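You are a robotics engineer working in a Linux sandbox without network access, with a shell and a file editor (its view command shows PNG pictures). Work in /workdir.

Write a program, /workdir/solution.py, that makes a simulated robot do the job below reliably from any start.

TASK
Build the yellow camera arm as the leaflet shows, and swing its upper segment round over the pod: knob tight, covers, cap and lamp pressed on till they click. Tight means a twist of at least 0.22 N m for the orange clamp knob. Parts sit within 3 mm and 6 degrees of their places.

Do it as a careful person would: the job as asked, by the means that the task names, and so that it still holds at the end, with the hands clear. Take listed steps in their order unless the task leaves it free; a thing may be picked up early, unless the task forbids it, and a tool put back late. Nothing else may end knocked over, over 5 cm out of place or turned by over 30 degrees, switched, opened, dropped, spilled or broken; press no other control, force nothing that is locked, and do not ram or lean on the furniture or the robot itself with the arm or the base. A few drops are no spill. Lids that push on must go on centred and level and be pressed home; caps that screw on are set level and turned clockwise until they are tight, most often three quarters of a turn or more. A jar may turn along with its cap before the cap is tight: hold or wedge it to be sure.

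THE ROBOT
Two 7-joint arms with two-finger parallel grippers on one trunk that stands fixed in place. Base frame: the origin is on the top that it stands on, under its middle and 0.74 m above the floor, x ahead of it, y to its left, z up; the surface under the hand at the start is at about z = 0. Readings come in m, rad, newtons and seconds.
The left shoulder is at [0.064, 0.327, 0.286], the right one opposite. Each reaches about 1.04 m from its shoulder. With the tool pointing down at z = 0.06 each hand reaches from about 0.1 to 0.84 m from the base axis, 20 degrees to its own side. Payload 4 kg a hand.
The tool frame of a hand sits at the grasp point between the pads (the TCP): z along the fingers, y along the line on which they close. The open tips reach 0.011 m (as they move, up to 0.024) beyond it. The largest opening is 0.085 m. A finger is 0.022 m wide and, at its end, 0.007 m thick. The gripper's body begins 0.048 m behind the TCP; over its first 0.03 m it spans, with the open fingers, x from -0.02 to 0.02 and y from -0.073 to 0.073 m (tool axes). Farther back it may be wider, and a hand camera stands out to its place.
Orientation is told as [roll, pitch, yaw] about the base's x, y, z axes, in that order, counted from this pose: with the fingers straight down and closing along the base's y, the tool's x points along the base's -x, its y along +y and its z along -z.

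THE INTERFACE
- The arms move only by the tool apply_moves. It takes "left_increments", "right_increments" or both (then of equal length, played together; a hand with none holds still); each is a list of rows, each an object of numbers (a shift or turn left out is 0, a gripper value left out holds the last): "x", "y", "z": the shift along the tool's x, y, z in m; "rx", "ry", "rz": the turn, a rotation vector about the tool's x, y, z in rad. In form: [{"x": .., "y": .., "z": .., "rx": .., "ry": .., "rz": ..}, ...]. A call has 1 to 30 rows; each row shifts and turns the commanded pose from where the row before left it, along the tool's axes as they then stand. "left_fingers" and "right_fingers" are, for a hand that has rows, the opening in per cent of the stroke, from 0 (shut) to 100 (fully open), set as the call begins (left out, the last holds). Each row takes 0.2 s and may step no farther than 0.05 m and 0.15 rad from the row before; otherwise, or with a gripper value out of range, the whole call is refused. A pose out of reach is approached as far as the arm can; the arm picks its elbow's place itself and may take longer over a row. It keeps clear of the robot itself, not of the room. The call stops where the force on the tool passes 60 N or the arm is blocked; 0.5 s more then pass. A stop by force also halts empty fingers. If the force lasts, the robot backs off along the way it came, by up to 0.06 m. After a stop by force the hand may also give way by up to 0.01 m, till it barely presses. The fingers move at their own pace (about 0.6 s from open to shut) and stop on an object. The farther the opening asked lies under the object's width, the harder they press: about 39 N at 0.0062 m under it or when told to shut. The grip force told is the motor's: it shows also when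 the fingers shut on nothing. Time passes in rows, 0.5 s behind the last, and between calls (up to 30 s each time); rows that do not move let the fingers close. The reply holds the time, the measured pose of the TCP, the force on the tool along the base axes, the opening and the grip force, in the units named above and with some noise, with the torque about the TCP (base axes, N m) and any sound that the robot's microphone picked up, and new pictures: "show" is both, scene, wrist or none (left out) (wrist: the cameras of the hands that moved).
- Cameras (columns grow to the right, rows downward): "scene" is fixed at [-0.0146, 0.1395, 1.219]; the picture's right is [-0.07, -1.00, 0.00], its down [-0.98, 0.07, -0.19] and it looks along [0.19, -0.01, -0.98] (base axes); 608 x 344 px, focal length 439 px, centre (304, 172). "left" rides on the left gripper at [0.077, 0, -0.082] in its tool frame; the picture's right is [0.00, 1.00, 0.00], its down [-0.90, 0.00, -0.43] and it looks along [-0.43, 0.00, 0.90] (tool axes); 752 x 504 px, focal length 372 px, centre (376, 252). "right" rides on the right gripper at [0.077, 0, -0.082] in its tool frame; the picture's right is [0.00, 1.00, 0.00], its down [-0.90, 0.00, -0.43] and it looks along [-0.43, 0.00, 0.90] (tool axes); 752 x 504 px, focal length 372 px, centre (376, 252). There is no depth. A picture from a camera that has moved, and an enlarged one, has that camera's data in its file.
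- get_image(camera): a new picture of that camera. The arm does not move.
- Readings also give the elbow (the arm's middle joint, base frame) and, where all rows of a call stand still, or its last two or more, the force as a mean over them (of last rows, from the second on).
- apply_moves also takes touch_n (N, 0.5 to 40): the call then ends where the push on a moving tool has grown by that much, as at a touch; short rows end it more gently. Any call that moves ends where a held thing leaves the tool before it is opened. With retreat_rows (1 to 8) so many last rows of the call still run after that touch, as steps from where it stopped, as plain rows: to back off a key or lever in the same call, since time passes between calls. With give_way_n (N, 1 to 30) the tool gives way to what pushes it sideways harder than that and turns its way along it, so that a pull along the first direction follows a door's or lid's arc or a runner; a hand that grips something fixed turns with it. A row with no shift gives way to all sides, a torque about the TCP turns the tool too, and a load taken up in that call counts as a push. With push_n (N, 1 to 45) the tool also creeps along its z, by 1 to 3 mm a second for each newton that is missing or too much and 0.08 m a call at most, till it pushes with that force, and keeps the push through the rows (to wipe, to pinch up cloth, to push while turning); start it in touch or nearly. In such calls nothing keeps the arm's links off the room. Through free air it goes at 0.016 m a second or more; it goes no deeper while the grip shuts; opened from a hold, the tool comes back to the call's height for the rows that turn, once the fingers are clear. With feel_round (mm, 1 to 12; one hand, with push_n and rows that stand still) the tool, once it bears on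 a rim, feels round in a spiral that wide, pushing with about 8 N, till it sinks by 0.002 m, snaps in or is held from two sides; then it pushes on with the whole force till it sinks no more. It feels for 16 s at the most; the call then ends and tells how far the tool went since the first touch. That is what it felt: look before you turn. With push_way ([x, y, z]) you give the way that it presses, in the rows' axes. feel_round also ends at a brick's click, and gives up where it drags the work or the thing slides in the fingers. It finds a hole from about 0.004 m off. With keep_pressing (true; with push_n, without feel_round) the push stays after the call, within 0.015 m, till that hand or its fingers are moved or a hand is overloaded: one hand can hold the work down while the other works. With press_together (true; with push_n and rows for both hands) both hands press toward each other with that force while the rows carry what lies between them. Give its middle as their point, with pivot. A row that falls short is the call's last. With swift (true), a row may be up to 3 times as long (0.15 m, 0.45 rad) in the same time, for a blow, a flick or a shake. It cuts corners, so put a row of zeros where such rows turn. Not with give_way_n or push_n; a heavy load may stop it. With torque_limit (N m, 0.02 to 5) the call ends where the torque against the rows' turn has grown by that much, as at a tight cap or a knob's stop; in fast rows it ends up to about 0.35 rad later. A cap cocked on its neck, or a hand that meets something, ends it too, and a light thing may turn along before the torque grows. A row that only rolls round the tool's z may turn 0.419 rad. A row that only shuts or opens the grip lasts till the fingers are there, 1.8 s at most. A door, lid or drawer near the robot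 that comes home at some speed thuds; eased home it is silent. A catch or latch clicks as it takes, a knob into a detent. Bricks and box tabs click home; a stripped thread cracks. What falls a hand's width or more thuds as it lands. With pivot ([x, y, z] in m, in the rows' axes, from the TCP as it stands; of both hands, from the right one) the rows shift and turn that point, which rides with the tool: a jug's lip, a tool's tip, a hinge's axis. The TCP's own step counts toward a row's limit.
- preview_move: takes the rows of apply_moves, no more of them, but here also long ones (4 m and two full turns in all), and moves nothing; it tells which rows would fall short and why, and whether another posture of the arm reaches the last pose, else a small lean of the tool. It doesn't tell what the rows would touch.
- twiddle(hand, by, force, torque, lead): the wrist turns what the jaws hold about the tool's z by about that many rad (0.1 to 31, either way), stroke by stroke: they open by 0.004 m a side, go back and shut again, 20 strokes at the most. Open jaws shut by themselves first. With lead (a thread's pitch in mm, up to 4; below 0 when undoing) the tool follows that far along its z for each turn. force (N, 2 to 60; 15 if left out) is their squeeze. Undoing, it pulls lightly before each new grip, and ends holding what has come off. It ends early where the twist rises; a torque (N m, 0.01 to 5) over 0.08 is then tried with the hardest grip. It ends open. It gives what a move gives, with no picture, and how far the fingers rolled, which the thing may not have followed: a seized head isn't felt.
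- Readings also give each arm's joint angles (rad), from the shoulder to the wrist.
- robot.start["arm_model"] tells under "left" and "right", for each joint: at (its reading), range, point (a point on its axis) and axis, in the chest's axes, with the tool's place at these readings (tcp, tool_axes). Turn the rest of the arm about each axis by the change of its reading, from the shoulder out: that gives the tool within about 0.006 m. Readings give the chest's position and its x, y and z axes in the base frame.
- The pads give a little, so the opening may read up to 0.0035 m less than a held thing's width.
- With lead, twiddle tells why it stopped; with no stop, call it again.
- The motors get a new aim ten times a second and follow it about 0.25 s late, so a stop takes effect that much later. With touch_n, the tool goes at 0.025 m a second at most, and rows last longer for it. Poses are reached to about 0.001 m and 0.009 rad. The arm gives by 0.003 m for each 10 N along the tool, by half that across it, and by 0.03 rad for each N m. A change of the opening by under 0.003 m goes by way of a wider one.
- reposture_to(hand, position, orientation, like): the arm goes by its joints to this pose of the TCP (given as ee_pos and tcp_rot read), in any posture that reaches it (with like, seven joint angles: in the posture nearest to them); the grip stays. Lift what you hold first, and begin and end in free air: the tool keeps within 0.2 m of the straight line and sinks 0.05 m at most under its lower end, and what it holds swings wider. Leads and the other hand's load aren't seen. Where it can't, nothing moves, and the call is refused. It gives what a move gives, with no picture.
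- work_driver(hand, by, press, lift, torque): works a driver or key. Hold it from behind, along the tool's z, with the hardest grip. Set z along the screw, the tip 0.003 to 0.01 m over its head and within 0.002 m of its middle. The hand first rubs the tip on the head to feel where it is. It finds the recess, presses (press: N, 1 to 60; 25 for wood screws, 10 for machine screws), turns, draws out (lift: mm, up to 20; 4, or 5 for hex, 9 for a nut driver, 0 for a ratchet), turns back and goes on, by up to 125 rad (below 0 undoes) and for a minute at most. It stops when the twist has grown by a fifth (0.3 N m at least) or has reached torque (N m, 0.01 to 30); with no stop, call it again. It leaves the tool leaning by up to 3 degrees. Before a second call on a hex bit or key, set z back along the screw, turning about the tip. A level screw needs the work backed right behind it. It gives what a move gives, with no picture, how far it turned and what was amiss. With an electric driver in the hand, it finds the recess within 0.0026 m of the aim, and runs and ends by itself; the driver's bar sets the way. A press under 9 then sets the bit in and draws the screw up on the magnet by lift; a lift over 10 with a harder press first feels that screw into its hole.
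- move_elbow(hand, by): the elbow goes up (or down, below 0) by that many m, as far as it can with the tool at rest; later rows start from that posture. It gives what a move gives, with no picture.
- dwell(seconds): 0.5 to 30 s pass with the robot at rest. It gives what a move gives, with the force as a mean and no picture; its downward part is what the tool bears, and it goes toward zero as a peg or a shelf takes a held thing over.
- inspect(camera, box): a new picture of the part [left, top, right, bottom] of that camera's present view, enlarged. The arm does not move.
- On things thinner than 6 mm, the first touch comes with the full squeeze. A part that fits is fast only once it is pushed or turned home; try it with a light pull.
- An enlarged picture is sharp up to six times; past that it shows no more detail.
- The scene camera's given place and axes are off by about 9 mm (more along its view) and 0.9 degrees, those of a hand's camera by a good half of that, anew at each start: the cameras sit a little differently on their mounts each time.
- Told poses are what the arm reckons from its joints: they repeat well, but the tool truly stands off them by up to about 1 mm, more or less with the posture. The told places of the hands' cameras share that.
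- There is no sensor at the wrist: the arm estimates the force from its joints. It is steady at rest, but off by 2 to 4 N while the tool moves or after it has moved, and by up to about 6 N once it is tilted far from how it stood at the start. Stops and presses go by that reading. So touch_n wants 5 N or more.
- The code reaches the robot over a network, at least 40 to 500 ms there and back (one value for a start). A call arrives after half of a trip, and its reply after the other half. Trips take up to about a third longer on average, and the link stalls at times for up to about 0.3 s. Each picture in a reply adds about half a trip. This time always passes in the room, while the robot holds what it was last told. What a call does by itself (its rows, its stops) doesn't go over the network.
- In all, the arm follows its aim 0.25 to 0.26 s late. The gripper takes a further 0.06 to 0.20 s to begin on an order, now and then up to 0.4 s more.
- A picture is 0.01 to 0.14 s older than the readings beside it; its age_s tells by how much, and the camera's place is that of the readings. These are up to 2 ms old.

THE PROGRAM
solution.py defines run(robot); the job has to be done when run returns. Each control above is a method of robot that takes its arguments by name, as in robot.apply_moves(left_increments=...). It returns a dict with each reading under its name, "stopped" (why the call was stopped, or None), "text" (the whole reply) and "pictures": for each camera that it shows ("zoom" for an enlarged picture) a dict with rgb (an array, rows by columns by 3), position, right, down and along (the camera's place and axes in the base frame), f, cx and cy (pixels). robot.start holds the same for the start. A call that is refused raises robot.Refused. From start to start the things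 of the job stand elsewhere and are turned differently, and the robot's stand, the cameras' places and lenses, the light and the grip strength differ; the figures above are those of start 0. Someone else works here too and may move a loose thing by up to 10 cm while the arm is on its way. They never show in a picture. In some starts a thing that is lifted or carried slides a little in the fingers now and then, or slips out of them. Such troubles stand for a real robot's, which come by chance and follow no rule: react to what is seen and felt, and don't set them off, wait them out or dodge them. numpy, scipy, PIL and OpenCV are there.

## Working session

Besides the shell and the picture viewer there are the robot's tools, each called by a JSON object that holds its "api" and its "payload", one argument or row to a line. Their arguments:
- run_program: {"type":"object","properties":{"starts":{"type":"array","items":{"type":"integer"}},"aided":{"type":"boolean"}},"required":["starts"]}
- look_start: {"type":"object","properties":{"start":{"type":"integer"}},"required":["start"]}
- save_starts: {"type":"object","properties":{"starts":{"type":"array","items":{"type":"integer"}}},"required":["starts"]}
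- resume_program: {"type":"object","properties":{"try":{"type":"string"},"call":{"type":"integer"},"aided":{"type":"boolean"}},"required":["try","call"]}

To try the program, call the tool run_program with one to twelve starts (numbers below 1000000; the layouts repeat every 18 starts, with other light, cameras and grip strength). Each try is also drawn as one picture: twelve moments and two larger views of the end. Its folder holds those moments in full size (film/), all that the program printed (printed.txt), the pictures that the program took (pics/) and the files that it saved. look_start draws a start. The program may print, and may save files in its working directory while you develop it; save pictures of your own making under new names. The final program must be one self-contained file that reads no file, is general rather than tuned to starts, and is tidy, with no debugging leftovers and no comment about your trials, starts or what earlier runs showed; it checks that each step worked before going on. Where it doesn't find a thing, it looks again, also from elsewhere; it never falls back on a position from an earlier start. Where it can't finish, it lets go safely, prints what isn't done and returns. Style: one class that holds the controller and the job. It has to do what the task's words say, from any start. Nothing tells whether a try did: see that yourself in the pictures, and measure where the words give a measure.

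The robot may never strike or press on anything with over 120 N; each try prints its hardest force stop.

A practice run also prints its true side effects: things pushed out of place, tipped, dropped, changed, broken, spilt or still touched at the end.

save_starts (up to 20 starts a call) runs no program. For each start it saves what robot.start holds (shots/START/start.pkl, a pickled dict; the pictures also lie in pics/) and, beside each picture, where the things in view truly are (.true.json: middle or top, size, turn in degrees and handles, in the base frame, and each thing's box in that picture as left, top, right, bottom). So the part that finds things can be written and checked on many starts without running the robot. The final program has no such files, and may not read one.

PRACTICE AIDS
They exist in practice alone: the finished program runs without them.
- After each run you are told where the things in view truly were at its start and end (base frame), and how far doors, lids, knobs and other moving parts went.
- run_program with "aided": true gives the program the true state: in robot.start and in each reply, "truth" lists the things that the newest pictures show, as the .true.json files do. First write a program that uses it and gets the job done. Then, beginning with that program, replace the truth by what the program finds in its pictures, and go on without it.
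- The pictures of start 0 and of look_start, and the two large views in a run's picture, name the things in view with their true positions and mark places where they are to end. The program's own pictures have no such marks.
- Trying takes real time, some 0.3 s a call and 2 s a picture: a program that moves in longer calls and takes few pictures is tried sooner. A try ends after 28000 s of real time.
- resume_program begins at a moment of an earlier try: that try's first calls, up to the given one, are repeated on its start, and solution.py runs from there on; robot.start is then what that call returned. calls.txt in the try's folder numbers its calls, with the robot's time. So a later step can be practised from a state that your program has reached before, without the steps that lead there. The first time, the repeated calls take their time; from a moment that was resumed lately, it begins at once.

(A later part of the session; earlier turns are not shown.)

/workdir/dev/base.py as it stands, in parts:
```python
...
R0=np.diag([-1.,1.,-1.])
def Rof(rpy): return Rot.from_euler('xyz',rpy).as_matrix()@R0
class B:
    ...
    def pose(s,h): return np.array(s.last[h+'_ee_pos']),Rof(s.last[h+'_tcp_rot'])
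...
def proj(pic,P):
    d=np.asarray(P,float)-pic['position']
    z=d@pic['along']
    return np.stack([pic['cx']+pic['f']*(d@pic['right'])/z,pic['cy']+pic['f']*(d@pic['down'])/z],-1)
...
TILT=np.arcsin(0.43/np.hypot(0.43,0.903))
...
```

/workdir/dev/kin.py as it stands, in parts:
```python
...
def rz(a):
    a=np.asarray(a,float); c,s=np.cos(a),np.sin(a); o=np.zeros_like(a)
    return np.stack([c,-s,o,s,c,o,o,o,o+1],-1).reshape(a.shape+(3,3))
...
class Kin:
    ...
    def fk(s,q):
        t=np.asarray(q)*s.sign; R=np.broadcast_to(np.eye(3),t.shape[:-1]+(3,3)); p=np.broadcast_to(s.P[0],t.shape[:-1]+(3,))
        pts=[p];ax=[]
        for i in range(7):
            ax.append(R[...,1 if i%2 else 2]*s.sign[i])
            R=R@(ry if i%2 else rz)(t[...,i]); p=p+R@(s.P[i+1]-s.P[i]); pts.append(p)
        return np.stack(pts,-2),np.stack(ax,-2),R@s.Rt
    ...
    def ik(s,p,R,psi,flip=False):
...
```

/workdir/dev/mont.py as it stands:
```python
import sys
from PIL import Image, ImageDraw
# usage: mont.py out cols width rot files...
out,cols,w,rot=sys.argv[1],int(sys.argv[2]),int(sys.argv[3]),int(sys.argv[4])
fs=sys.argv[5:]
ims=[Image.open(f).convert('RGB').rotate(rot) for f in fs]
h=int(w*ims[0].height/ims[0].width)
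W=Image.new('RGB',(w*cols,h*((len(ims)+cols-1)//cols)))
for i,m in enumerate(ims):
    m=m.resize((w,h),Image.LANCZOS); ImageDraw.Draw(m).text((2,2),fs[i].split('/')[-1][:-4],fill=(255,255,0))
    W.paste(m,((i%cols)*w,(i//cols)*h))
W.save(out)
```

```bash
cd /workdir; cat $(ls -d runs/*|tail -1)/printed.txt
```

```text
left want [0.35 0.45 0.3 ] [-0.394  0.035  0.002  1.85  -0.     1.257 -2.745] maxdq 5.09 
    got [0.35, 0.4502, 0.3] [-0.379, 0.033, 0.016, 1.85, 0.002, 1.255, -2.745] dt 15.5 None []
time: 15.5
left_ee_pos: [0.35, 0.4502, 0.3]
left_tcp_rot: [0.002, -0.002, 0.0]
left_ft_force: [0.3, 0.0, -0.1]
left_ft_torque: [-0.03, -0.14, 0.26]
left_width: 0.0853
left_gripper_force: 0.1
left_joint angles: [-0.379, 0.033, 0.016, 1.85, 0.002, 1.255, -2.745]
left_elbow: [0.0709, 0.3401, 0.706]
right_ee_pos: [0.3683, -0.0758, 0.4154]
right_tcp_rot: [0.0, 0.0, 0.0]
right_ft_force: [1.6, 0.4, -0.8]
right_ft_torque: [-0.18, 0.24, -0.05]
right_width: 0.0853
right_gripper_force: 0.0
right_joint angles: [0.681, 0.206, -0.009, 1.278, 0.002, 1.656, 2.454]
right_elbow: [0.131, -0.28, 0.698]
chest position: [-0.0001, 0.0002, 0.286]
chest axes: [[1.0, 0.0, 0.0], [0.0, 1.0, 0.0], [0.0, 0.0, 1.0]]
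   still [0.3499, 0.4502, 0.3001] [-0.379, 0.033, 0.017, 1.85, 0.002, 1.255, -2.745] fk err [0.435 0.526 0.497] t 20.1 None
   down [0.349, 0.4493, 0.1195] [-0.365, 0.316, 0.037, 2.21, -0.016, 0.616, -2.728] fk err [-0.11   0.573  0.242] t 21.8 None
   up [0.3508, 0.45, 0.3011] [-0.38, 0.037, 0.019, 1.843, -0.003, 1.264, -2.742] fk err [-0.127  0.289  0.335] t 23.5 None
   yaw [0.3504, 0.4508, 0.2993] [0.607, 0.935, 2.176, 1.874, -0.757, 1.838, -3.058] fk err [0.12  0.412 0.39 ] t 30.7 None
   yaw back [0.3497, 0.4496, 0.3003] [0.857, 0.567, 1.92, 1.876, -0.529, 1.494, -1.974] fk err [-0.206  0.507  0.26 ] t 33.6 None
left want [0.35 0.45 0.3 ] [-1.584  0.428 -1.623  1.822  0.438  1.364  3.001] maxdq 4.98 
    got [0.3504, 0.4495, 0.2993] [-1.56, 0.503, -1.688, 1.824, 0.508, 1.405, 2.902] dt 14.9 None []
   down [0.3486, 0.4501, 0.1201] [-1.278, 0.77, -1.356, 2.176, 0.929, 1.016, 2.527] fk err [0.393 0.466 0.445] t 50.0 None
left want [0.35 0.45 0.3 ] [ 0.96   0.379  1.803  1.879 -0.376  1.369 -2.202] maxdq 4.73 
    got [0.35, 0.45, 0.3001] [0.953, 0.401, 1.82, 1.878, -0.394, 1.381, -2.175] dt 14.4 None []
   down [0.3493, 0.4497, 0.1204] [0.518, 0.593, 1.299, 2.234, -0.763, 0.89, -1.871] fk err [0.193 0.096 0.597] t 66.1 None
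left want [0.35 0.45 0.3 ] [-0.394  0.035  0.002  1.85  -0.     1.257 -2.745] maxdq 1.30 
    got [0.35, 0.4504, 0.3006] [-0.367, 0.037, 0.03, 1.847, 0.002, 1.262, -2.747] dt 4.1 None []
left want [0.06 0.7  0.3 ] [-1.573  0.165  0.001  1.702 -0.     1.275  3.116] maxdq 5.86 
    got [0.0596, 0.7, 0.2998] [-1.798, 0.178, -0.265, 1.695, 0.047, 1.276, 3.068] dt 17.6 None []
left want [0.06 0.7  0.3 ] [-1.573  0.165  0.001  1.702 -0.     1.275  0.616] maxdq 2.45 
    got [0.0595, 0.6999, 0.2998] [-1.504, 0.166, 0.087, 1.7, -0.017, 1.279, 0.641] dt 7.9 None []
left want [-0.25  0.5   0.3 ] [-2.643  0.127  0.002  1.747 -0.     1.267  2.486] maxdq 1.85 
    got [-0.2501, 0.4997, 0.2999] [-2.519, 0.126, 0.14, 1.747, -0.014, 1.271, 2.501] dt 6.2 None []
left want [0.4 0.3 0.3] [ 0.086  0.099  0.002  1.779 -0.     1.263  2.557] maxdq 2.61 
    got [0.3998, 0.2999, 0.2998] [0.005, 0.101, -0.091, 1.778, 0.014, 1.262, 2.541] dt 7.6 None []
left want [0.06 0.7  0.3 ] [-1.573  0.165  0.001  1.702 -0.     1.275  2.716] maxdq 1.58 
    got [0.0599, 0.7003, 0.2996] [-1.51, 0.166, 0.075, 1.7, -0.01, 1.279, 2.73] dt 5.0 None []
right want [ 0.4 -0.1  0.3] [ 0.592  0.258  0.001  1.581 -0.     1.302 -2.732] maxdq 5.19 
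    got [0.4, -0.1, 0.3003] [0.627, 0.257, 0.045, 1.581, -0.012, 1.304, -2.717] dt 15.7 None []
right want [ 0.246 -0.014  0.356] [ 0.777  0.309  0.001  1.414 -0.309  1.703 -0.83 ] maxdq 1.89 
    got [0.246, -0.0142, 0.3565] [0.74, 0.312, -0.054, 1.41, -0.295, 1.7, -0.845] dt 6.3 None []
REFUSED right [ 0.208 -0.104  0.404] [-2.587  0.016  3.183  1.641 -0.33   1.737 -0.996] it found no way there; nothing moved
right want [ 0.4 -0.1  0.3] [ 0.592  0.258  0.001  1.581 -0.     1.302 -2.732] maxdq 1.89 
    got [0.3997, -0.1001, 0.3001] [0.621, 0.258, 0.038, 1.58, -0.012, 1.306, -2.719] dt 7.0 None []
right want [0.22 0.2  0.25] [ 1.275  0.626  0.     1.162 -0.     1.354 -2.616] maxdq 0.65 
    got [0.2197, 0.2004, 0.2495] [1.278, 0.628, 0.002, 1.157, 0.002, 1.358, -2.615] dt 2.6 None []
REFUSED right [0.166 0.317 0.2  ] [ 1.406  0.948 -0.     0.693  0.     1.501 -2.048] it found no way there; nothing moved
REFUSED right [0.166 0.317 0.2  ] [ 1.406  0.948 -0.     0.693  0.     1.501 -1.448] it found no way there; nothing moved
   down [0.1727, 0.3018, 0.1421] [1.307, 0.948, -0.22, 0.902, 0.183, 1.306, -1.702] fk err [ 0.391 -0.008  0.294] t 149.0 None
right hand would fall short: row 1 (row 1: the arm would meet the other arm; short by 0.1 m and 0.0 rad; no clear posture reaches the last pose from here)
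every row is in reach
every row is in reach
```

```bash
cd /workdir; ls -la --time-style=full-iso runs/007_start0 runs/006_start0 | awk '{print $7,$9}' | egrep "solution|film.png|sc.png|washer_hand.png|arm_under.png"; stat -c '%y' solution.py; python3 dev/mont.py dev/t.png 2 752 0 runs/007_start0/{pole_a,sc}.png
```

```text
12:15:21.146199689 arm_under.png
00:00:00.000000000 film.png
12:05:24.409461515 solution.py
12:05:41.922178519 washer_hand.png
00:00:00.000000000 film.png
12:21:45.010213719 sc.png
12:19:36.263587501 solution.py
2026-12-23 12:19:13.346208175 +0000
```

View /workdir/dev/t.png

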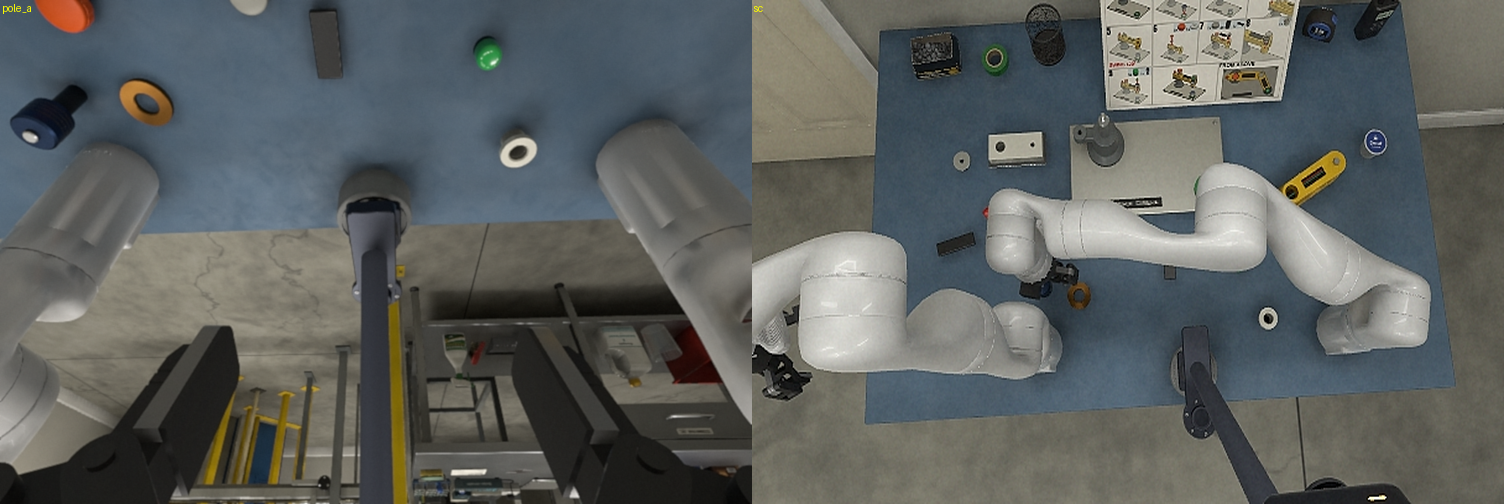

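```bash
cd /workdir; python3 - <<'E'
import pickle,numpy as np,cv2,sys
sys.path.insert(0,'dev')
from base import proj
out=[]
for s in [12,16,7,13]:
    p=pickle.load(open(f'shots/{s}/start.pkl','rb'))['pictures']['scene']
    im=cv2.resize(p['rgb'],None,fx=2,fy=2,interpolation=cv2.INTER_CUBIC)
    for z in np.arange(0,1.3,0.1):
        for x in np.arange(-0.4,0.11,0.1):
            u=proj(p,[x,0,z])*2
            cv2.circle(im,(int(u[0]),int(u[1])),2,(255,0,0) if abs(x)<1e-6 else (255,255,0),-1)
    out.append(im[:,{12:150,16:250,7:50,13:0}[s]:][:,:460])
cv2.imwrite('dev/t.png',np.hstack(out)[...,::-1])
E
```

```text
(no output)
```

View /workdir/dev/t.png

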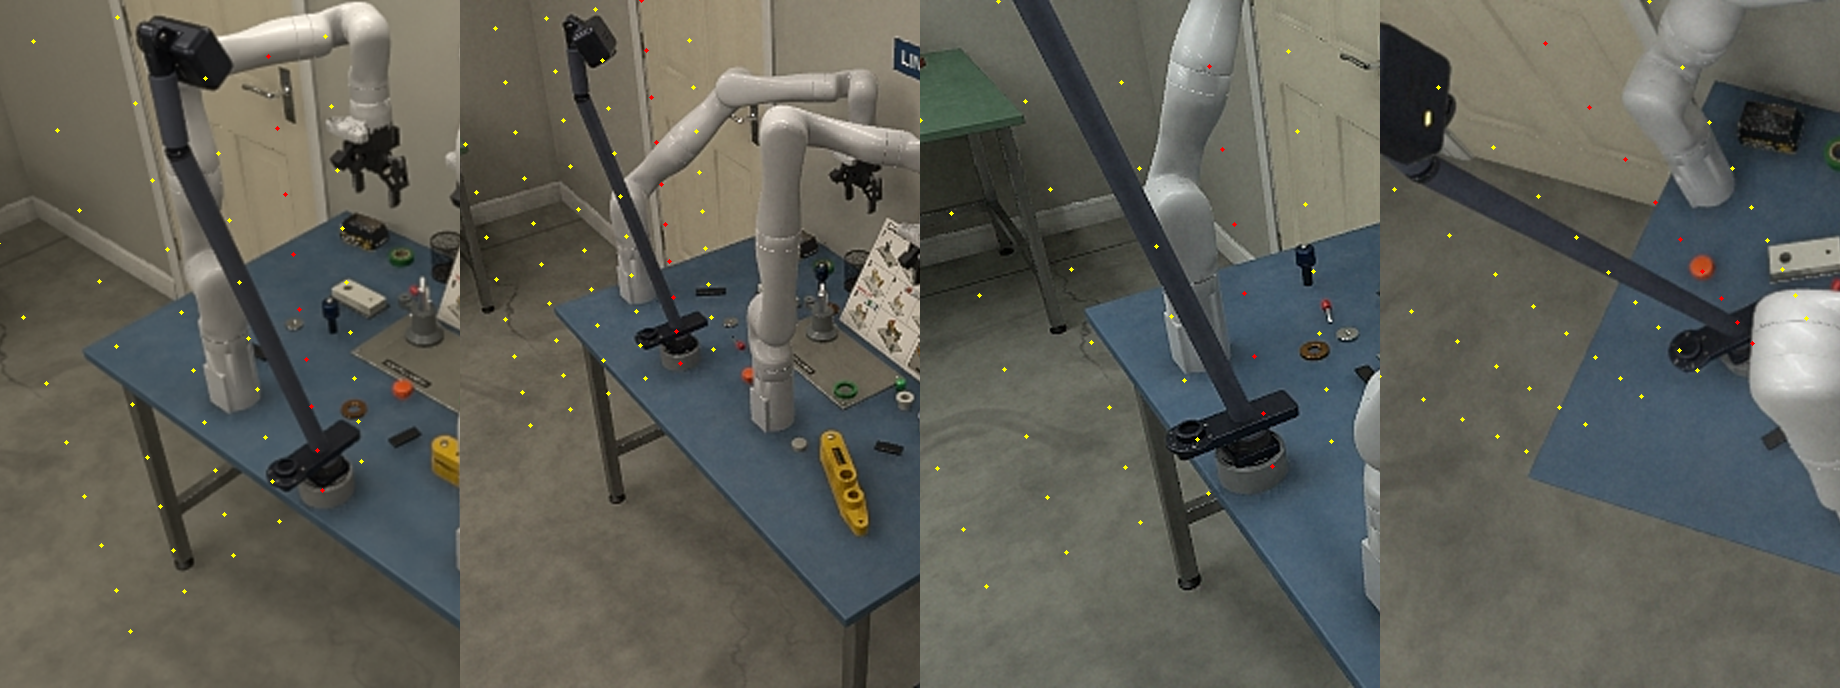

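```bash
cd /workdir; cat dev/base.py dev/kin.py > solution.py; cat >> solution.py <<'E'
import time
def rpy(R): return Rot.from_matrix(R@R0).as_euler('xyz')
def run(robot):
    np.set_printoptions(precision=3,suppress=True,linewidth=170)
    t0=time.time()
    b=B(robot); K={h:Kin(robot.start,h) for h in('left','right')}
    log=[]; pics=[]
    def jrows(h,q1,n):
        q0=np.array(b.last[h+'_joint angles']); p,R=b.pose(h)
        pts,_,Rs=K[h].fk(q0+np.linspace(0,1,n+1)[1:,None]*(q1-q0))
        rows=[]
        for p1,R1 in zip(pts[:,7],Rs):
            rows.append(np.r_[R.T@(p1-p),Rot.from_matrix(R.T@R1).as_rotvec()]); p,R=p1,R1
        return np.array(rows)
    def goq(T,swift=False,show='none'):
        k=3 if swift else 1
        for n in range(1,200):
            rows={h:jrows(h,q,n) for h,q in T.items()}
            if all(np.linalg.norm(r[:,:3],axis=1).max()<0.049*k and np.linalg.norm(r[:,3:],axis=1).max()<0.148*k for r in rows.values()): break
        for i in range(0,n,30):
            a={h+'_increments':[dict(zip(['x','y','z','rx','ry','rz'],map(float,x))) for x in r[i:i+30]] for h,r in rows.items()}
            if swift: a['swift']=True
            pre=b.last; b.last=robot.apply_moves(**a,show=show if i+30>=n else 'none')
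            for h in T:
                log.append((h,pre[h+'_joint angles'],rows[h][i:i+30],b.last[h+'_joint angles'],swift,b.last['time']-pre['time']))
        for h,q in T.items():
            print(h,n,'swift' if swift else '','dt %.1f'%(b.last['time']-pre['time']),q,np.array(b.last[h+'_joint angles'])-q,b.last['stopped'],[l for l in b.last['text'].split('\n') if not l.startswith(('left_','right_','chest','time'))])
        for h,p in b.last['pictures'].items(): pics.append((h,p,b.pose(h),b.last[h+'_width'],b.last[h+'_joint angles']))
    def sq(h,az,r,z,pitch,roll=0.):
        R=rz(az+np.pi)@Rof([0,pitch,0])@rz(roll); p=np.array([*(K[h].S[:2]+r*np.array([np.cos(az),np.sin(az)])),z])
        return K[h].ik(p,R,0.)[0]
    def zoomf(h):
        r=robot.inspect(camera=h,box=[110,150,642,504]); pics.append((h,r['pictures']['zoom'],b.pose(h),r[h+'_width'],r[h+'_joint angles']))
    for h,s in(('left',1),('right',-1)):
        q=sq(h,-0.3*s,0.34,0.45,TILT); p,_,R=K[h].fk(q); t=b.last['time']
        b.last=robot.reposture_to(hand=h,position=p[7].tolist(),orientation=rpy(R).tolist(),like=q.tolist()); print('rep',b.last['time']-t)
    for az,sw in((0,0),(1.2,0),(2.3,1),(0,1)):
        goq({'left':sq('left',az,0.34,0.45,TILT),'right':sq('right',-az,0.34,0.45,TILT)},sw,'wrist' if len(pics)<6 else 'none')
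    goq({'left':sq('left',-1.0,0.36,0.45,TILT),'right':sq('right',-1.0,0.36,0.45,TILT)},0,'wrist')
    goq({'left':sq('left',1.0,0.36,0.45,TILT),'right':sq('right',1.0,0.36,0.45,TILT)},1,'wrist')
    rng=np.random.default_rng(int(abs(robot.start['left_ee_pos'][0])*1e4))
    for i in range(8):
        goq({h:sq(h,s*rng.uniform(0.9,2.0),rng.uniform(0.3,0.6),rng.uniform(0.25,0.4),rng.uniform(-.3,.3),rng.uniform(-1.6,1.6)) for h,s in(('left',1),('right',-1))},i%2)
    goq({h:sq(h,s*0.8,0.36,0.25,0) for h,s in(('left',1),('right',-1))},1)
    for f in (100,30):
        b.last=robot.apply_moves(left_increments=[{}],right_increments=[{}],left_fingers=f,right_fingers=f)
        zoomf('left'); zoomf('right')
    pickle.dump((log,pics),open('data.pkl','wb'))
    print('real',time.time()-t0)
E
```

```text
(no output)
```

{"api": "run_program", "payload": {
  "starts": [0,5,9,14],
  "aided": true
}}

```text
start 0: the program crashed; ended at 78 s after 22 calls; force stops 0; side effects: none; picture: runs/008_start0/film.png
truly, at the start (base frame, m): bronze thrust ring middle [0.153, 0.243, 0.004], turned 167.0 degrees; yellow jointed arm middle [0.322, -0.25, 0.025], turned -63.0 degrees; red locating pin middle [0.341, 0.431, 0.007], turned -141.0 degrees; test pod middle [0.412, -0.449, 0.022], turned -97.0 degrees; thick washer middle [0.437, 0.51, 0.004], turned -132.0 degrees; nylon sleeve middle [0.086, -0.172, 0.015], turned 97.0 degrees; round camera middle [0.166, 0.317, 0.044], turned 138.0 degrees; orange clamp knob middle [0.251, 0.262, 0.014], turned 94.0 degrees; long cable cover middle [0.267, 0.521, 0.007], turned -76.0 degrees; short cable cover middle [0.205, 0.036, 0.007], turned -1.0 degrees; grey elbow cap middle [0.253, 0.099, 0.008], turned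 -119.0 degrees; green signal lamp middle [0.191, -0.121, 0.013], turned 177.0 degrees; parts holder middle [0.455, 0.38, 0.013], turned -90.0 degrees; pen pot middle [0.675, 0.3, 0.049], turned -90.0 degrees; leaflet middle [0.624, -0.045, 0.133], turned -90.0 degrees; insulating tape middle [0.65, 0.43, 0.01], turned -90.0 degrees
truly, at the end (base frame, m): bronze thrust ring middle [0.153, 0.243, 0.004], turned 167.0 degrees; yellow jointed arm middle [0.322, -0.25, 0.025], turned -63.0 degrees; red locating pin middle [0.341, 0.431, 0.007], turned -141.0 degrees; test pod middle [0.412, -0.449, 0.022], turned -97.0 degrees; thick washer middle [0.437, 0.51, 0.004], turned -132.0 degrees; nylon sleeve middle [0.086, -0.172, 0.015], turned 97.0 degrees; round camera middle [0.166, 0.317, 0.044], turned 138.0 degrees; orange clamp knob middle [0.251, 0.262, 0.014], turned 94.0 degrees; long cable cover middle [0.267, 0.521, 0.007], turned -76.0 degrees; short cable cover middle [0.205, 0.036, 0.007], turned -1.0 degrees; grey elbow cap middle [0.253, 0.099, 0.008], turned -119.0 degrees; green signal lamp middle [0.191, -0.121, 0.013], turned 177.0 degrees; parts holder middle [0.455, 0.38, 0.013], turned -90.0 degrees; camera arm upper segment middle [0.351, -0.307, 0.049], turned to 0.0 degrees (shut 0.0, open 120.0); two-way radio middle [0.67, -0.48, 0.093], turned -78.0 degrees; box of wood screws middle [0.66, 0.57, 0.026], turned -84.0 degrees
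truly, parts that move: camera arm upper segment turns from 0 (shut) to 120 (open) degrees: 0 at the start, 0 to 0 on the way, 0 at the end
 [ 1.393  0.162 -3.076  2.036 -0.012  1.04  -0.255] [ 0.324  0.114  3.696 -0.163 -0.625  0.435  0.45 ] None ["left hand out of reach, approached as far as the arm can: row 1 (row 1: the arm would meet the robot's body; short by 0.041 m and 0.14 rad)", "left joints allow a turn about the tool's z of: [0.0, -2.094]", "right joints allow a turn about the tool's z of: [3.142, -3.142]"]
right 47  dt 0.9 [-1.688  0.067  0.002  1.621  0.     1.52  -0.822] [ 0.409  0.052  0.244  0.058 -0.035 -0.192  0.839] None ["left hand out of reach, approached as far as the arm can: row 1 (row 1: the arm would meet the robot's body; short by 0.041 m and 0.14 rad)", "left joints allow a turn about the tool's z of: [0.0, -2.094]", "right joints allow a turn about the tool's z of: [3.142, -3.142]"]
left 12 swift dt 4.7 [-1.793  0.624  0.     0.865  0.001  1.921 -0.707] [ 0.428  0.144  1.15   0.029 -0.598  0.13   0.431] None ["left joints allow a turn about the tool's z of: [3.665, -2.793]", "right joints allow a turn about the tool's z of: [3.142, -3.665]"]
right 12 swift dt 4.7 [-1.057  0.573  0.     1.091 -0.     1.52  -0.276] [ 0.062  0.001  0.12   0.002 -0.063  0.005  0.042] None ["left joints allow a turn about the tool's z of: [3.665, -2.793]", "right joints allow a turn about the tool's z of: [3.142, -3.665]"]
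left 6 swift dt 2.6 [-0.803  0.188  0.001  1.845 -0.     1.109  0.004] [ 0.578  0.021  0.699  0.019 -0.148  0.012  0.178] None ["left joints allow a turn about the tool's z of: [2.967, -4.363]", "right joints allow a turn about the tool's z of: [3.142, -4.363]"]
right 6 swift dt 2.6 [-0.803  0.188  0.001  1.844 -0.     1.11   0.004] [-0.03   0.004 -0.038 -0.004  0.01   0.002 -0.014] None ["left joints allow a turn about the tool's z of: [2.967, -4.363]", "right joints allow a turn about the tool's z of: [3.142, -4.363]"]
Traceback (most recent call last):
  File "solution.py", line 152, in run
    zoomf('left'); zoomf('right')
    ~~~~~^^^^^^^^
  File "solution.py", line 138, in zoomf
    r=robot.inspect(camera=h,box=[110,150,642,504]); pics.append((h,r['pictures']['zoom'],b.pose(h),r[h+'_width'],r[h+'_joint angles']))
                                                                                                    ~^^^^^^^^^^^^
KeyError: 'left_width'

start 5: the program crashed; ended at 76 s after 21 calls; force stops 3, the hardest at 69 N; side effects: none; picture: runs/008_start5/film.png
truly, at the start (base frame, m): bronze thrust ring middle [0.209, 0.704, 0.004], turned -139.0 degrees; yellow jointed arm middle [-0.17, -0.003, 0.025], turned -80.0 degrees; red locating pin middle [0.294, 0.611, 0.007], turned -8.0 degrees; test pod middle [0.23, -0.173, 0.022], turned 153.0 degrees; thick washer middle [-0.075, 0.577, 0.004], turned 51.0 degrees; nylon sleeve middle [0.327, -0.155, 0.015], turned -162.0 degrees; round camera middle [0.341, 0.444, 0.044], turned 152.0 degrees; orange clamp knob middle [0.023, 0.184, 0.014], turned -121.0 degrees; long cable cover middle [-0.008, 0.456, 0.007], turned 139.0 degrees; short cable cover middle [0.139, 0.001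, 0.007], turned 130.0 degrees; green signal lamp middle [-0.058, 0.166, 0.013], turned -165.0 degrees; pen pot middle [0.425, 0.45, 0.049], turned -90.0 degrees; leaflet middle [0.374, 0.105, 0.133], turned -90.0 degrees; insulating tape middle [0.4, 0.58, 0.01], turned -90.0 degrees; parts holder middle [0.205, 0.53, 0.013], turned -90.0 degrees; box of wood screws middle [0.41, 0.72, 0.026], turned -84.0 degrees
truly, at the end (base frame, m): bronze thrust ring middle [0.209, 0.704, 0.004], turned -139.0 degrees; yellow jointed arm middle [-0.17, -0.003, 0.025], turned -80.0 degrees; red locating pin middle [0.294, 0.611, 0.007], turned -8.0 degrees; test pod middle [0.23, -0.173, 0.022], turned 153.0 degrees; thick washer middle [-0.075, 0.577, 0.004], turned 51.0 degrees; nylon sleeve middle [0.327, -0.155, 0.015], turned -162.0 degrees; round camera middle [0.341, 0.444, 0.044], turned 152.0 degrees; orange clamp knob middle [0.023, 0.184, 0.014], turned -121.0 degrees; long cable cover middle [-0.008, 0.456, 0.007], turned 139.0 degrees; short cable cover middle [0.139, 0.001, 0.007], turned 130.0 degrees; grey elbow cap middle [0.103, -0.127, 0.008], turned 13.0 degrees; green signal lamp middle [-0.058, 0.166, 0.013], turned -165.0 degrees; insulating tape middle [0.4, 0.58, 0.01], turned -90.0 degrees; parts holder middle [0.205, 0.53, 0.013], turned -90.0 degrees; pen pot middle [0.425, 0.45, 0.049], turned -90.0 degrees; box of wood screws middle [0.41, 0.72, 0.026], turned -84.0 degrees
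truly, parts that move: camera arm upper segment turns from 0 (shut) to 120 (open) degrees: 0 at the start, 0 to 0 on the way, 0 at the end
ar: 3, the hardest at 69 N']
left 16  dt 4.8 [-1.67   0.546  0.     1.246 -0.     1.227 -1.357] [-0.199  0.028 -0.347 -0.007  0.206  0.009 -0.137] None ["left joints allow a turn about the tool's z of: [5.061, -1.745]", "right joints allow a turn about the tool's z of: [3.316, -3.491]", 'stops so far: 3, the hardest at 69 N']
right 16  dt 4.8 [-1.677  0.454  0.     1.222 -0.     1.481  0.367] [-0.541  0.22  -1.115 -0.021  0.592  0.13  -0.447] None ["left joints allow a turn about the tool's z of: [5.061, -1.745]", "right joints allow a turn about the tool's z of: [3.316, -3.491]", 'stops so far: 3, the hardest at 69 N']
left 6 swift dt 2.8 [-1.069  0.54   0.     0.857  0.     1.943  0.561] [-0.353  0.135 -0.946 -0.026  0.487  0.078 -0.334] None ["left joints allow a turn about the tool's z of: [2.793, -3.665]", "right joints allow a turn about the tool's z of: [4.363, -2.269]", 'stops so far: 3, the hardest at 69 N']
right 6 swift dt 2.8 [-1.927  0.425  0.001  1.123 -0.     1.634  1.427] [-0.578  0.298 -1.359 -0.022  0.705  0.185 -0.537] None ["left joints allow a turn about the tool's z of: [2.793, -3.665]", "right joints allow a turn about the tool's z of: [4.363, -2.269]", 'stops so far: 3, the hardest at 69 N']
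left 5 swift dt 3.0 [-0.803  0.187  0.001  1.844 -0.     1.111  0.004] [-0.789  0.16  -1.032 -0.029  0.323  0.05  -0.351] None ["left joints allow a turn about the tool's z of: [4.363, -2.967]", "right joints allow a turn about the tool's z of: [2.967, -4.363]", 'stops so far: 3, the hardest at 69 N']
right 5 swift dt 3.0 [-0.803  0.187  0.001  1.844 -0.     1.111  0.004] [-0.469  0.045 -0.57  -0.015  0.136  0.01  -0.147] None ["left joints allow a turn about the tool's z of: [4.363, -2.967]", "right joints allow a turn about the tool's z of: [2.967, -4.363]", 'stops so far: 3, the hardest at 69 N']
Traceback (most recent call last):
  File "solution.py", line 152, in run
    zoomf('left'); zoomf('right')
    ~~~~~^^^^^^^^
  File "solution.py", line 138, in zoomf
    r=robot.inspect(camera=h,box=[110,150,642,504]); pics.append((h,r['pictures']['zoom'],b.pose(h),r[h+'_width'],r[h+'_joint angles']))
                                                                                                    ~^^^^^^^^^^^^
KeyError: 'left_width'

start 9: the program crashed; ended at 48 s after 23 calls; force stops 12, the hardest at 76 N; side effects: none; picture: runs/008_start9/film.png
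truly, at the start (base frame, m): bronze thrust ring middle [0.217, -0.227, 0.004], turned 139.0 degrees; yellow jointed arm middle [0.506, -0.532, 0.025], turned -52.0 degrees; test pod middle [0.695, -0.421, 0.022], turned -54.0 degrees; nylon sleeve middle [0.382, -0.366, 0.015], turned -163.0 degrees; round camera middle [0.116, -0.053, 0.044], turned -170.0 degrees; orange clamp knob middle [0.148, 0.06, 0.014], turned 141.0 degrees; long cable cover middle [0.03, -0.124, 0.007], turned -178.0 degrees; short cable cover middle [0.731, -0.348, 0.007], turned -175.0 degrees; grey elbow cap middle [0.371, -0.283, 0.008], turned 156.0 degrees; green signal lamp middle [0.431, -0.324, 0.013], turned 36.0 degrees; leaflet middle [0.614, -0.015, 0.133], turned -45.0 degrees; camera arm upper segment middle [0.544, -0.582, 0.049], turned to 0.0 degrees (shut 0.0, open 120.0)
truly, at the end (base frame, m): bronze thrust ring middle [0.217, -0.227, 0.004], turned 139.0 degrees; yellow jointed arm middle [0.506, -0.532, 0.025], turned -52.0 degrees; red locating pin middle [-0.056, 0.091, 0.007], turned -118.0 degrees; test pod middle [0.695, -0.421, 0.022], turned -54.0 degrees; thick washer middle [0.014, 0.103, 0.004], turned 77.0 degrees; nylon sleeve middle [0.382, -0.366, 0.015], turned -163.0 degrees; round camera middle [0.116, -0.053, 0.044], turned -170.0 degrees; orange clamp knob middle [0.148, 0.06, 0.014], turned 141.0 degrees; long cable cover middle [0.03, -0.124, 0.007], turned -178.0 degrees; short cable cover middle [0.731, -0.348, 0.007], turned -175.0 degrees; grey elbow cap middle [0.371, -0.283, 0.008], turned 156.0 degrees; green signal lamp middle [0.431, -0.324, 0.013], turned 36.0 degrees; camera arm upper segment middle [0.544, -0.582, 0.049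], turned to 0.0 degrees (shut 0.0, open 120.0); pen pot middle [0.407, 0.265, 0.049], turned -45.0 degrees; insulating tape middle [0.297, 0.339, 0.01], turned -45.0 degrees
truly, parts that move: camera arm upper segment turns from 0 (shut) to 120 (open) degrees: 0 at the start, 0 to 0 on the way, 0 at the end
19  0.31   0.001  1.374 -0.     1.503 -0.702] [ 1.686 -0.017  0.208 -0.055 -0.045 -0.007  0.599] stopped in row 2 (left hand): the force on the tool passed its limit at 71 N (the readings are from after the stop); the commanded pose is now the measured one ["left joints allow a turn about the tool's z of: [3.491, -4.014]", "right joints allow a turn about the tool's z of: [3.142, -3.316]", 'stops so far: 12, the hardest at 76 N', 'stopped in row 2 (left hand): the force on the tool passed its limit at 71 N (the readings are from after the stop); the commanded pose is now the measured one']
left 3 swift dt 1.0 [-0.803  0.188  0.001  1.844 -0.     1.11   0.005] [ 0.798 -0.385 -0.183 -0.067  0.152  0.019 -0.358] stopped in row 2 (left hand): the force on the tool passed its limit at 65 N (the readings are from after the stop); the commanded pose is now the measured one ["left joints allow a turn about the tool's z of: [3.665, -4.014]", "right joints allow a turn about the tool's z of: [3.142, -3.316]", 'stops so far: 13, the hardest at 76 N', 'stopped in row 2 (left hand): the force on the tool passed its limit at 65 N (the readings are from after the stop); the commanded pose is now the measured one']
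right 3 swift dt 1.0 [-0.803  0.187  0.001  1.844 -0.     1.11   0.004] [ 0.731  0.097  0.214 -0.472 -0.068  0.353 -0.083] stopped in row 2 (left hand): the force on the tool passed its limit at 65 N (the readings are from after the stop); the commanded pose is now the measured one ["left joints allow a turn about the tool's z of: [3.665, -4.014]", "right joints allow a turn about the tool's z of: [3.142, -3.316]", 'stops so far: 13, the hardest at 76 N', 'stopped in row 2 (left hand): the force on the tool passed its limit at 65 N (the readings are from after the stop); the commanded pose is now the measured one']
Traceback (most recent call last):
  File "solution.py", line 152, in run
    zoomf('left'); zoomf('right')
    ~~~~~^^^^^^^^
  File "solution.py", line 138, in zoomf
    r=robot.inspect(camera=h,box=[110,150,642,504]); pics.append((h,r['pictures']['zoom'],b.pose(h),r[h+'_width'],r[h+'_joint angles']))
                                                                                                    ~^^^^^^^^^^^^
KeyError: 'left_width'

start 14: the program crashed; ended at 68 s after 20 calls; force stops 1, the hardest at 64 N; side effects: none; picture: runs/008_start14/film.png
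truly, at the start (base frame, m): bronze thrust ring middle [0.068, 0.168, 0.004], turned -124.0 degrees; yellow jointed arm middle [0.169, -0.538, 0.025], turned -86.0 degrees; red locating pin middle [0.197, -0.091, 0.011], turned -149.0 degrees; test pod middle [0.316, -0.511, 0.022], turned -121.0 degrees; thick washer middle [0.042, -0.231, 0.004], turned 21.0 degrees; nylon sleeve middle [0.26, -0.621, 0.015], turned 99.0 degrees; round camera middle [0.268, 0.055, 0.044], turned 101.0 degrees; orange clamp knob middle [0.107, -0.168, 0.014], turned -12.0 degrees; long cable cover middle [0.003, -0.102, 0.007], turned -83.0 degrees; short cable cover middle [-0.001, -0.478, 0.007], turned 57.0 degrees; grey elbow cap middle [0.385, -0.609, 0.008], turned -73.0 degrees; green signal lamp middle [0.149, -0.239, 0.013], turned 124.0 degrees; pen pot middle [0.575, 0.0, 0.049], turned -90.0 degrees; leaflet middle [0.526, -0.359, 0.133], turned -89.0 degrees; camera arm upper segment middle [0.174, -0.601, 0.049], turned to 0.0 degrees (shut 0.0, open 120.0); insulating tape middle [0.55, 0.13, 0.01], turned -90.0 degrees
truly, at the end (base frame, m): bronze thrust ring middle [0.068, 0.168, 0.004], turned -124.0 degrees; yellow jointed arm middle [0.169, -0.538, 0.025], turned -86.0 degrees; red locating pin middle [0.197, -0.091, 0.011], turned -149.0 degrees; test pod middle [0.316, -0.511, 0.022], turned -121.0 degrees; thick washer middle [0.042, -0.231, 0.004], turned 21.0 degrees; nylon sleeve middle [0.26, -0.621, 0.015], turned 99.0 degrees; round camera middle [0.268, 0.055, 0.044], turned 101.0 degrees; orange clamp knob middle [0.107, -0.168, 0.014], turned -12.0 degrees; long cable cover middle [0.003, -0.102, 0.007], turned -83.0 degrees; short cable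 cover middle [-0.001, -0.478, 0.007], turned 57.0 degrees; grey elbow cap middle [0.385, -0.609, 0.008], turned -73.0 degrees; green signal lamp middle [0.149, -0.239, 0.013], turned 124.0 degrees; camera arm upper segment middle [0.174, -0.601, 0.049], turned to 0.0 degrees (shut 0.0, open 120.0); leaflet middle [0.526, -0.359, 0.133], turned -89.0 degrees; two-way radio middle [0.57, -0.78, 0.093], turned -78.0 degrees
truly, parts that move: camera arm upper segment turns from 0 (shut) to 120 (open) degrees: 0 at the start, 0 to 0 on the way, 0 at the end
 far: 4, the hardest at 64 N']
left 15  dt 4.1 [-1.308  0.469  0.     1.035  0.     1.806 -0.286] [ 0.015  0.     0.03  -0.002 -0.012  0.     0.008] None ["left joints allow a turn about the tool's z of: [3.84, -3.316]", "right joints allow a turn about the tool's z of: [4.538, -2.443]", 'stops so far: 4, the hardest at 64 N']
right 15  dt 4.1 [-1.128  0.23   0.001  1.53  -0.001  1.222  1.562] [-0.835  0.388 -1.478 -0.029  0.711  0.223 -0.63 ] None ["left joints allow a turn about the tool's z of: [3.84, -3.316]", "right joints allow a turn about the tool's z of: [4.538, -2.443]", 'stops so far: 4, the hardest at 64 N']
left 3 swift dt 2.1 [-1.923  0.933  0.     0.378  0.     2.044 -0.842] [ 0.05  -0.006  0.286  0.015 -0.225  0.003  0.062] None ["left joints allow a turn about the tool's z of: [4.014, -2.269]", "right joints allow a turn about the tool's z of: [4.538, -2.443]", 'stops so far: 4, the hardest at 64 N']
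right 3 swift dt 2.1 [-1.403  0.378  0.     1.367 -0.001  1.276  1.455] [-0.669  0.332 -1.337 -0.032  0.746  0.227 -0.57 ] None ["left joints allow a turn about the tool's z of: [4.014, -2.269]", "right joints allow a turn about the tool's z of: [4.538, -2.443]", 'stops so far: 4, the hardest at 64 N']
left 5 swift dt 3.1 [-0.802  0.188  0.001  1.844 -0.     1.11   0.004] [-0.223  0.016 -0.273 -0.006  0.066  0.    -0.076] None ["left joints allow a turn about the tool's z of: [4.363, -3.142]", "right joints allow a turn about the tool's z of: [3.142, -4.363]", 'stops so far: 4, the hardest at 64 N']
right 5 swift dt 3.1 [-0.803  0.188  0.001  1.844 -0.     1.11   0.004] [-0.391  0.027 -0.472 -0.006  0.108 -0.003 -0.119] None ["left joints allow a turn about the tool's z of: [4.363, -3.142]", "right joints allow a turn about the tool's z of: [3.142, -4.363]", 'stops so far: 4, the hardest at 64 N']
Traceback (most recent call last):
  File "solution.py", line 152, in run
    zoomf('left'); zoomf('right')
    ~~~~~^^^^^^^^
  File "solution.py", line 138, in zoomf
    r=robot.inspect(camera=h,box=[110,150,642,504]); pics.append((h,r['pictures']['zoom'],b.pose(h),r[h+'_width'],r[h+'_joint angles']))
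                                                                                                    ~^^^^^^^^^^^^
KeyError: 'left_width'
```

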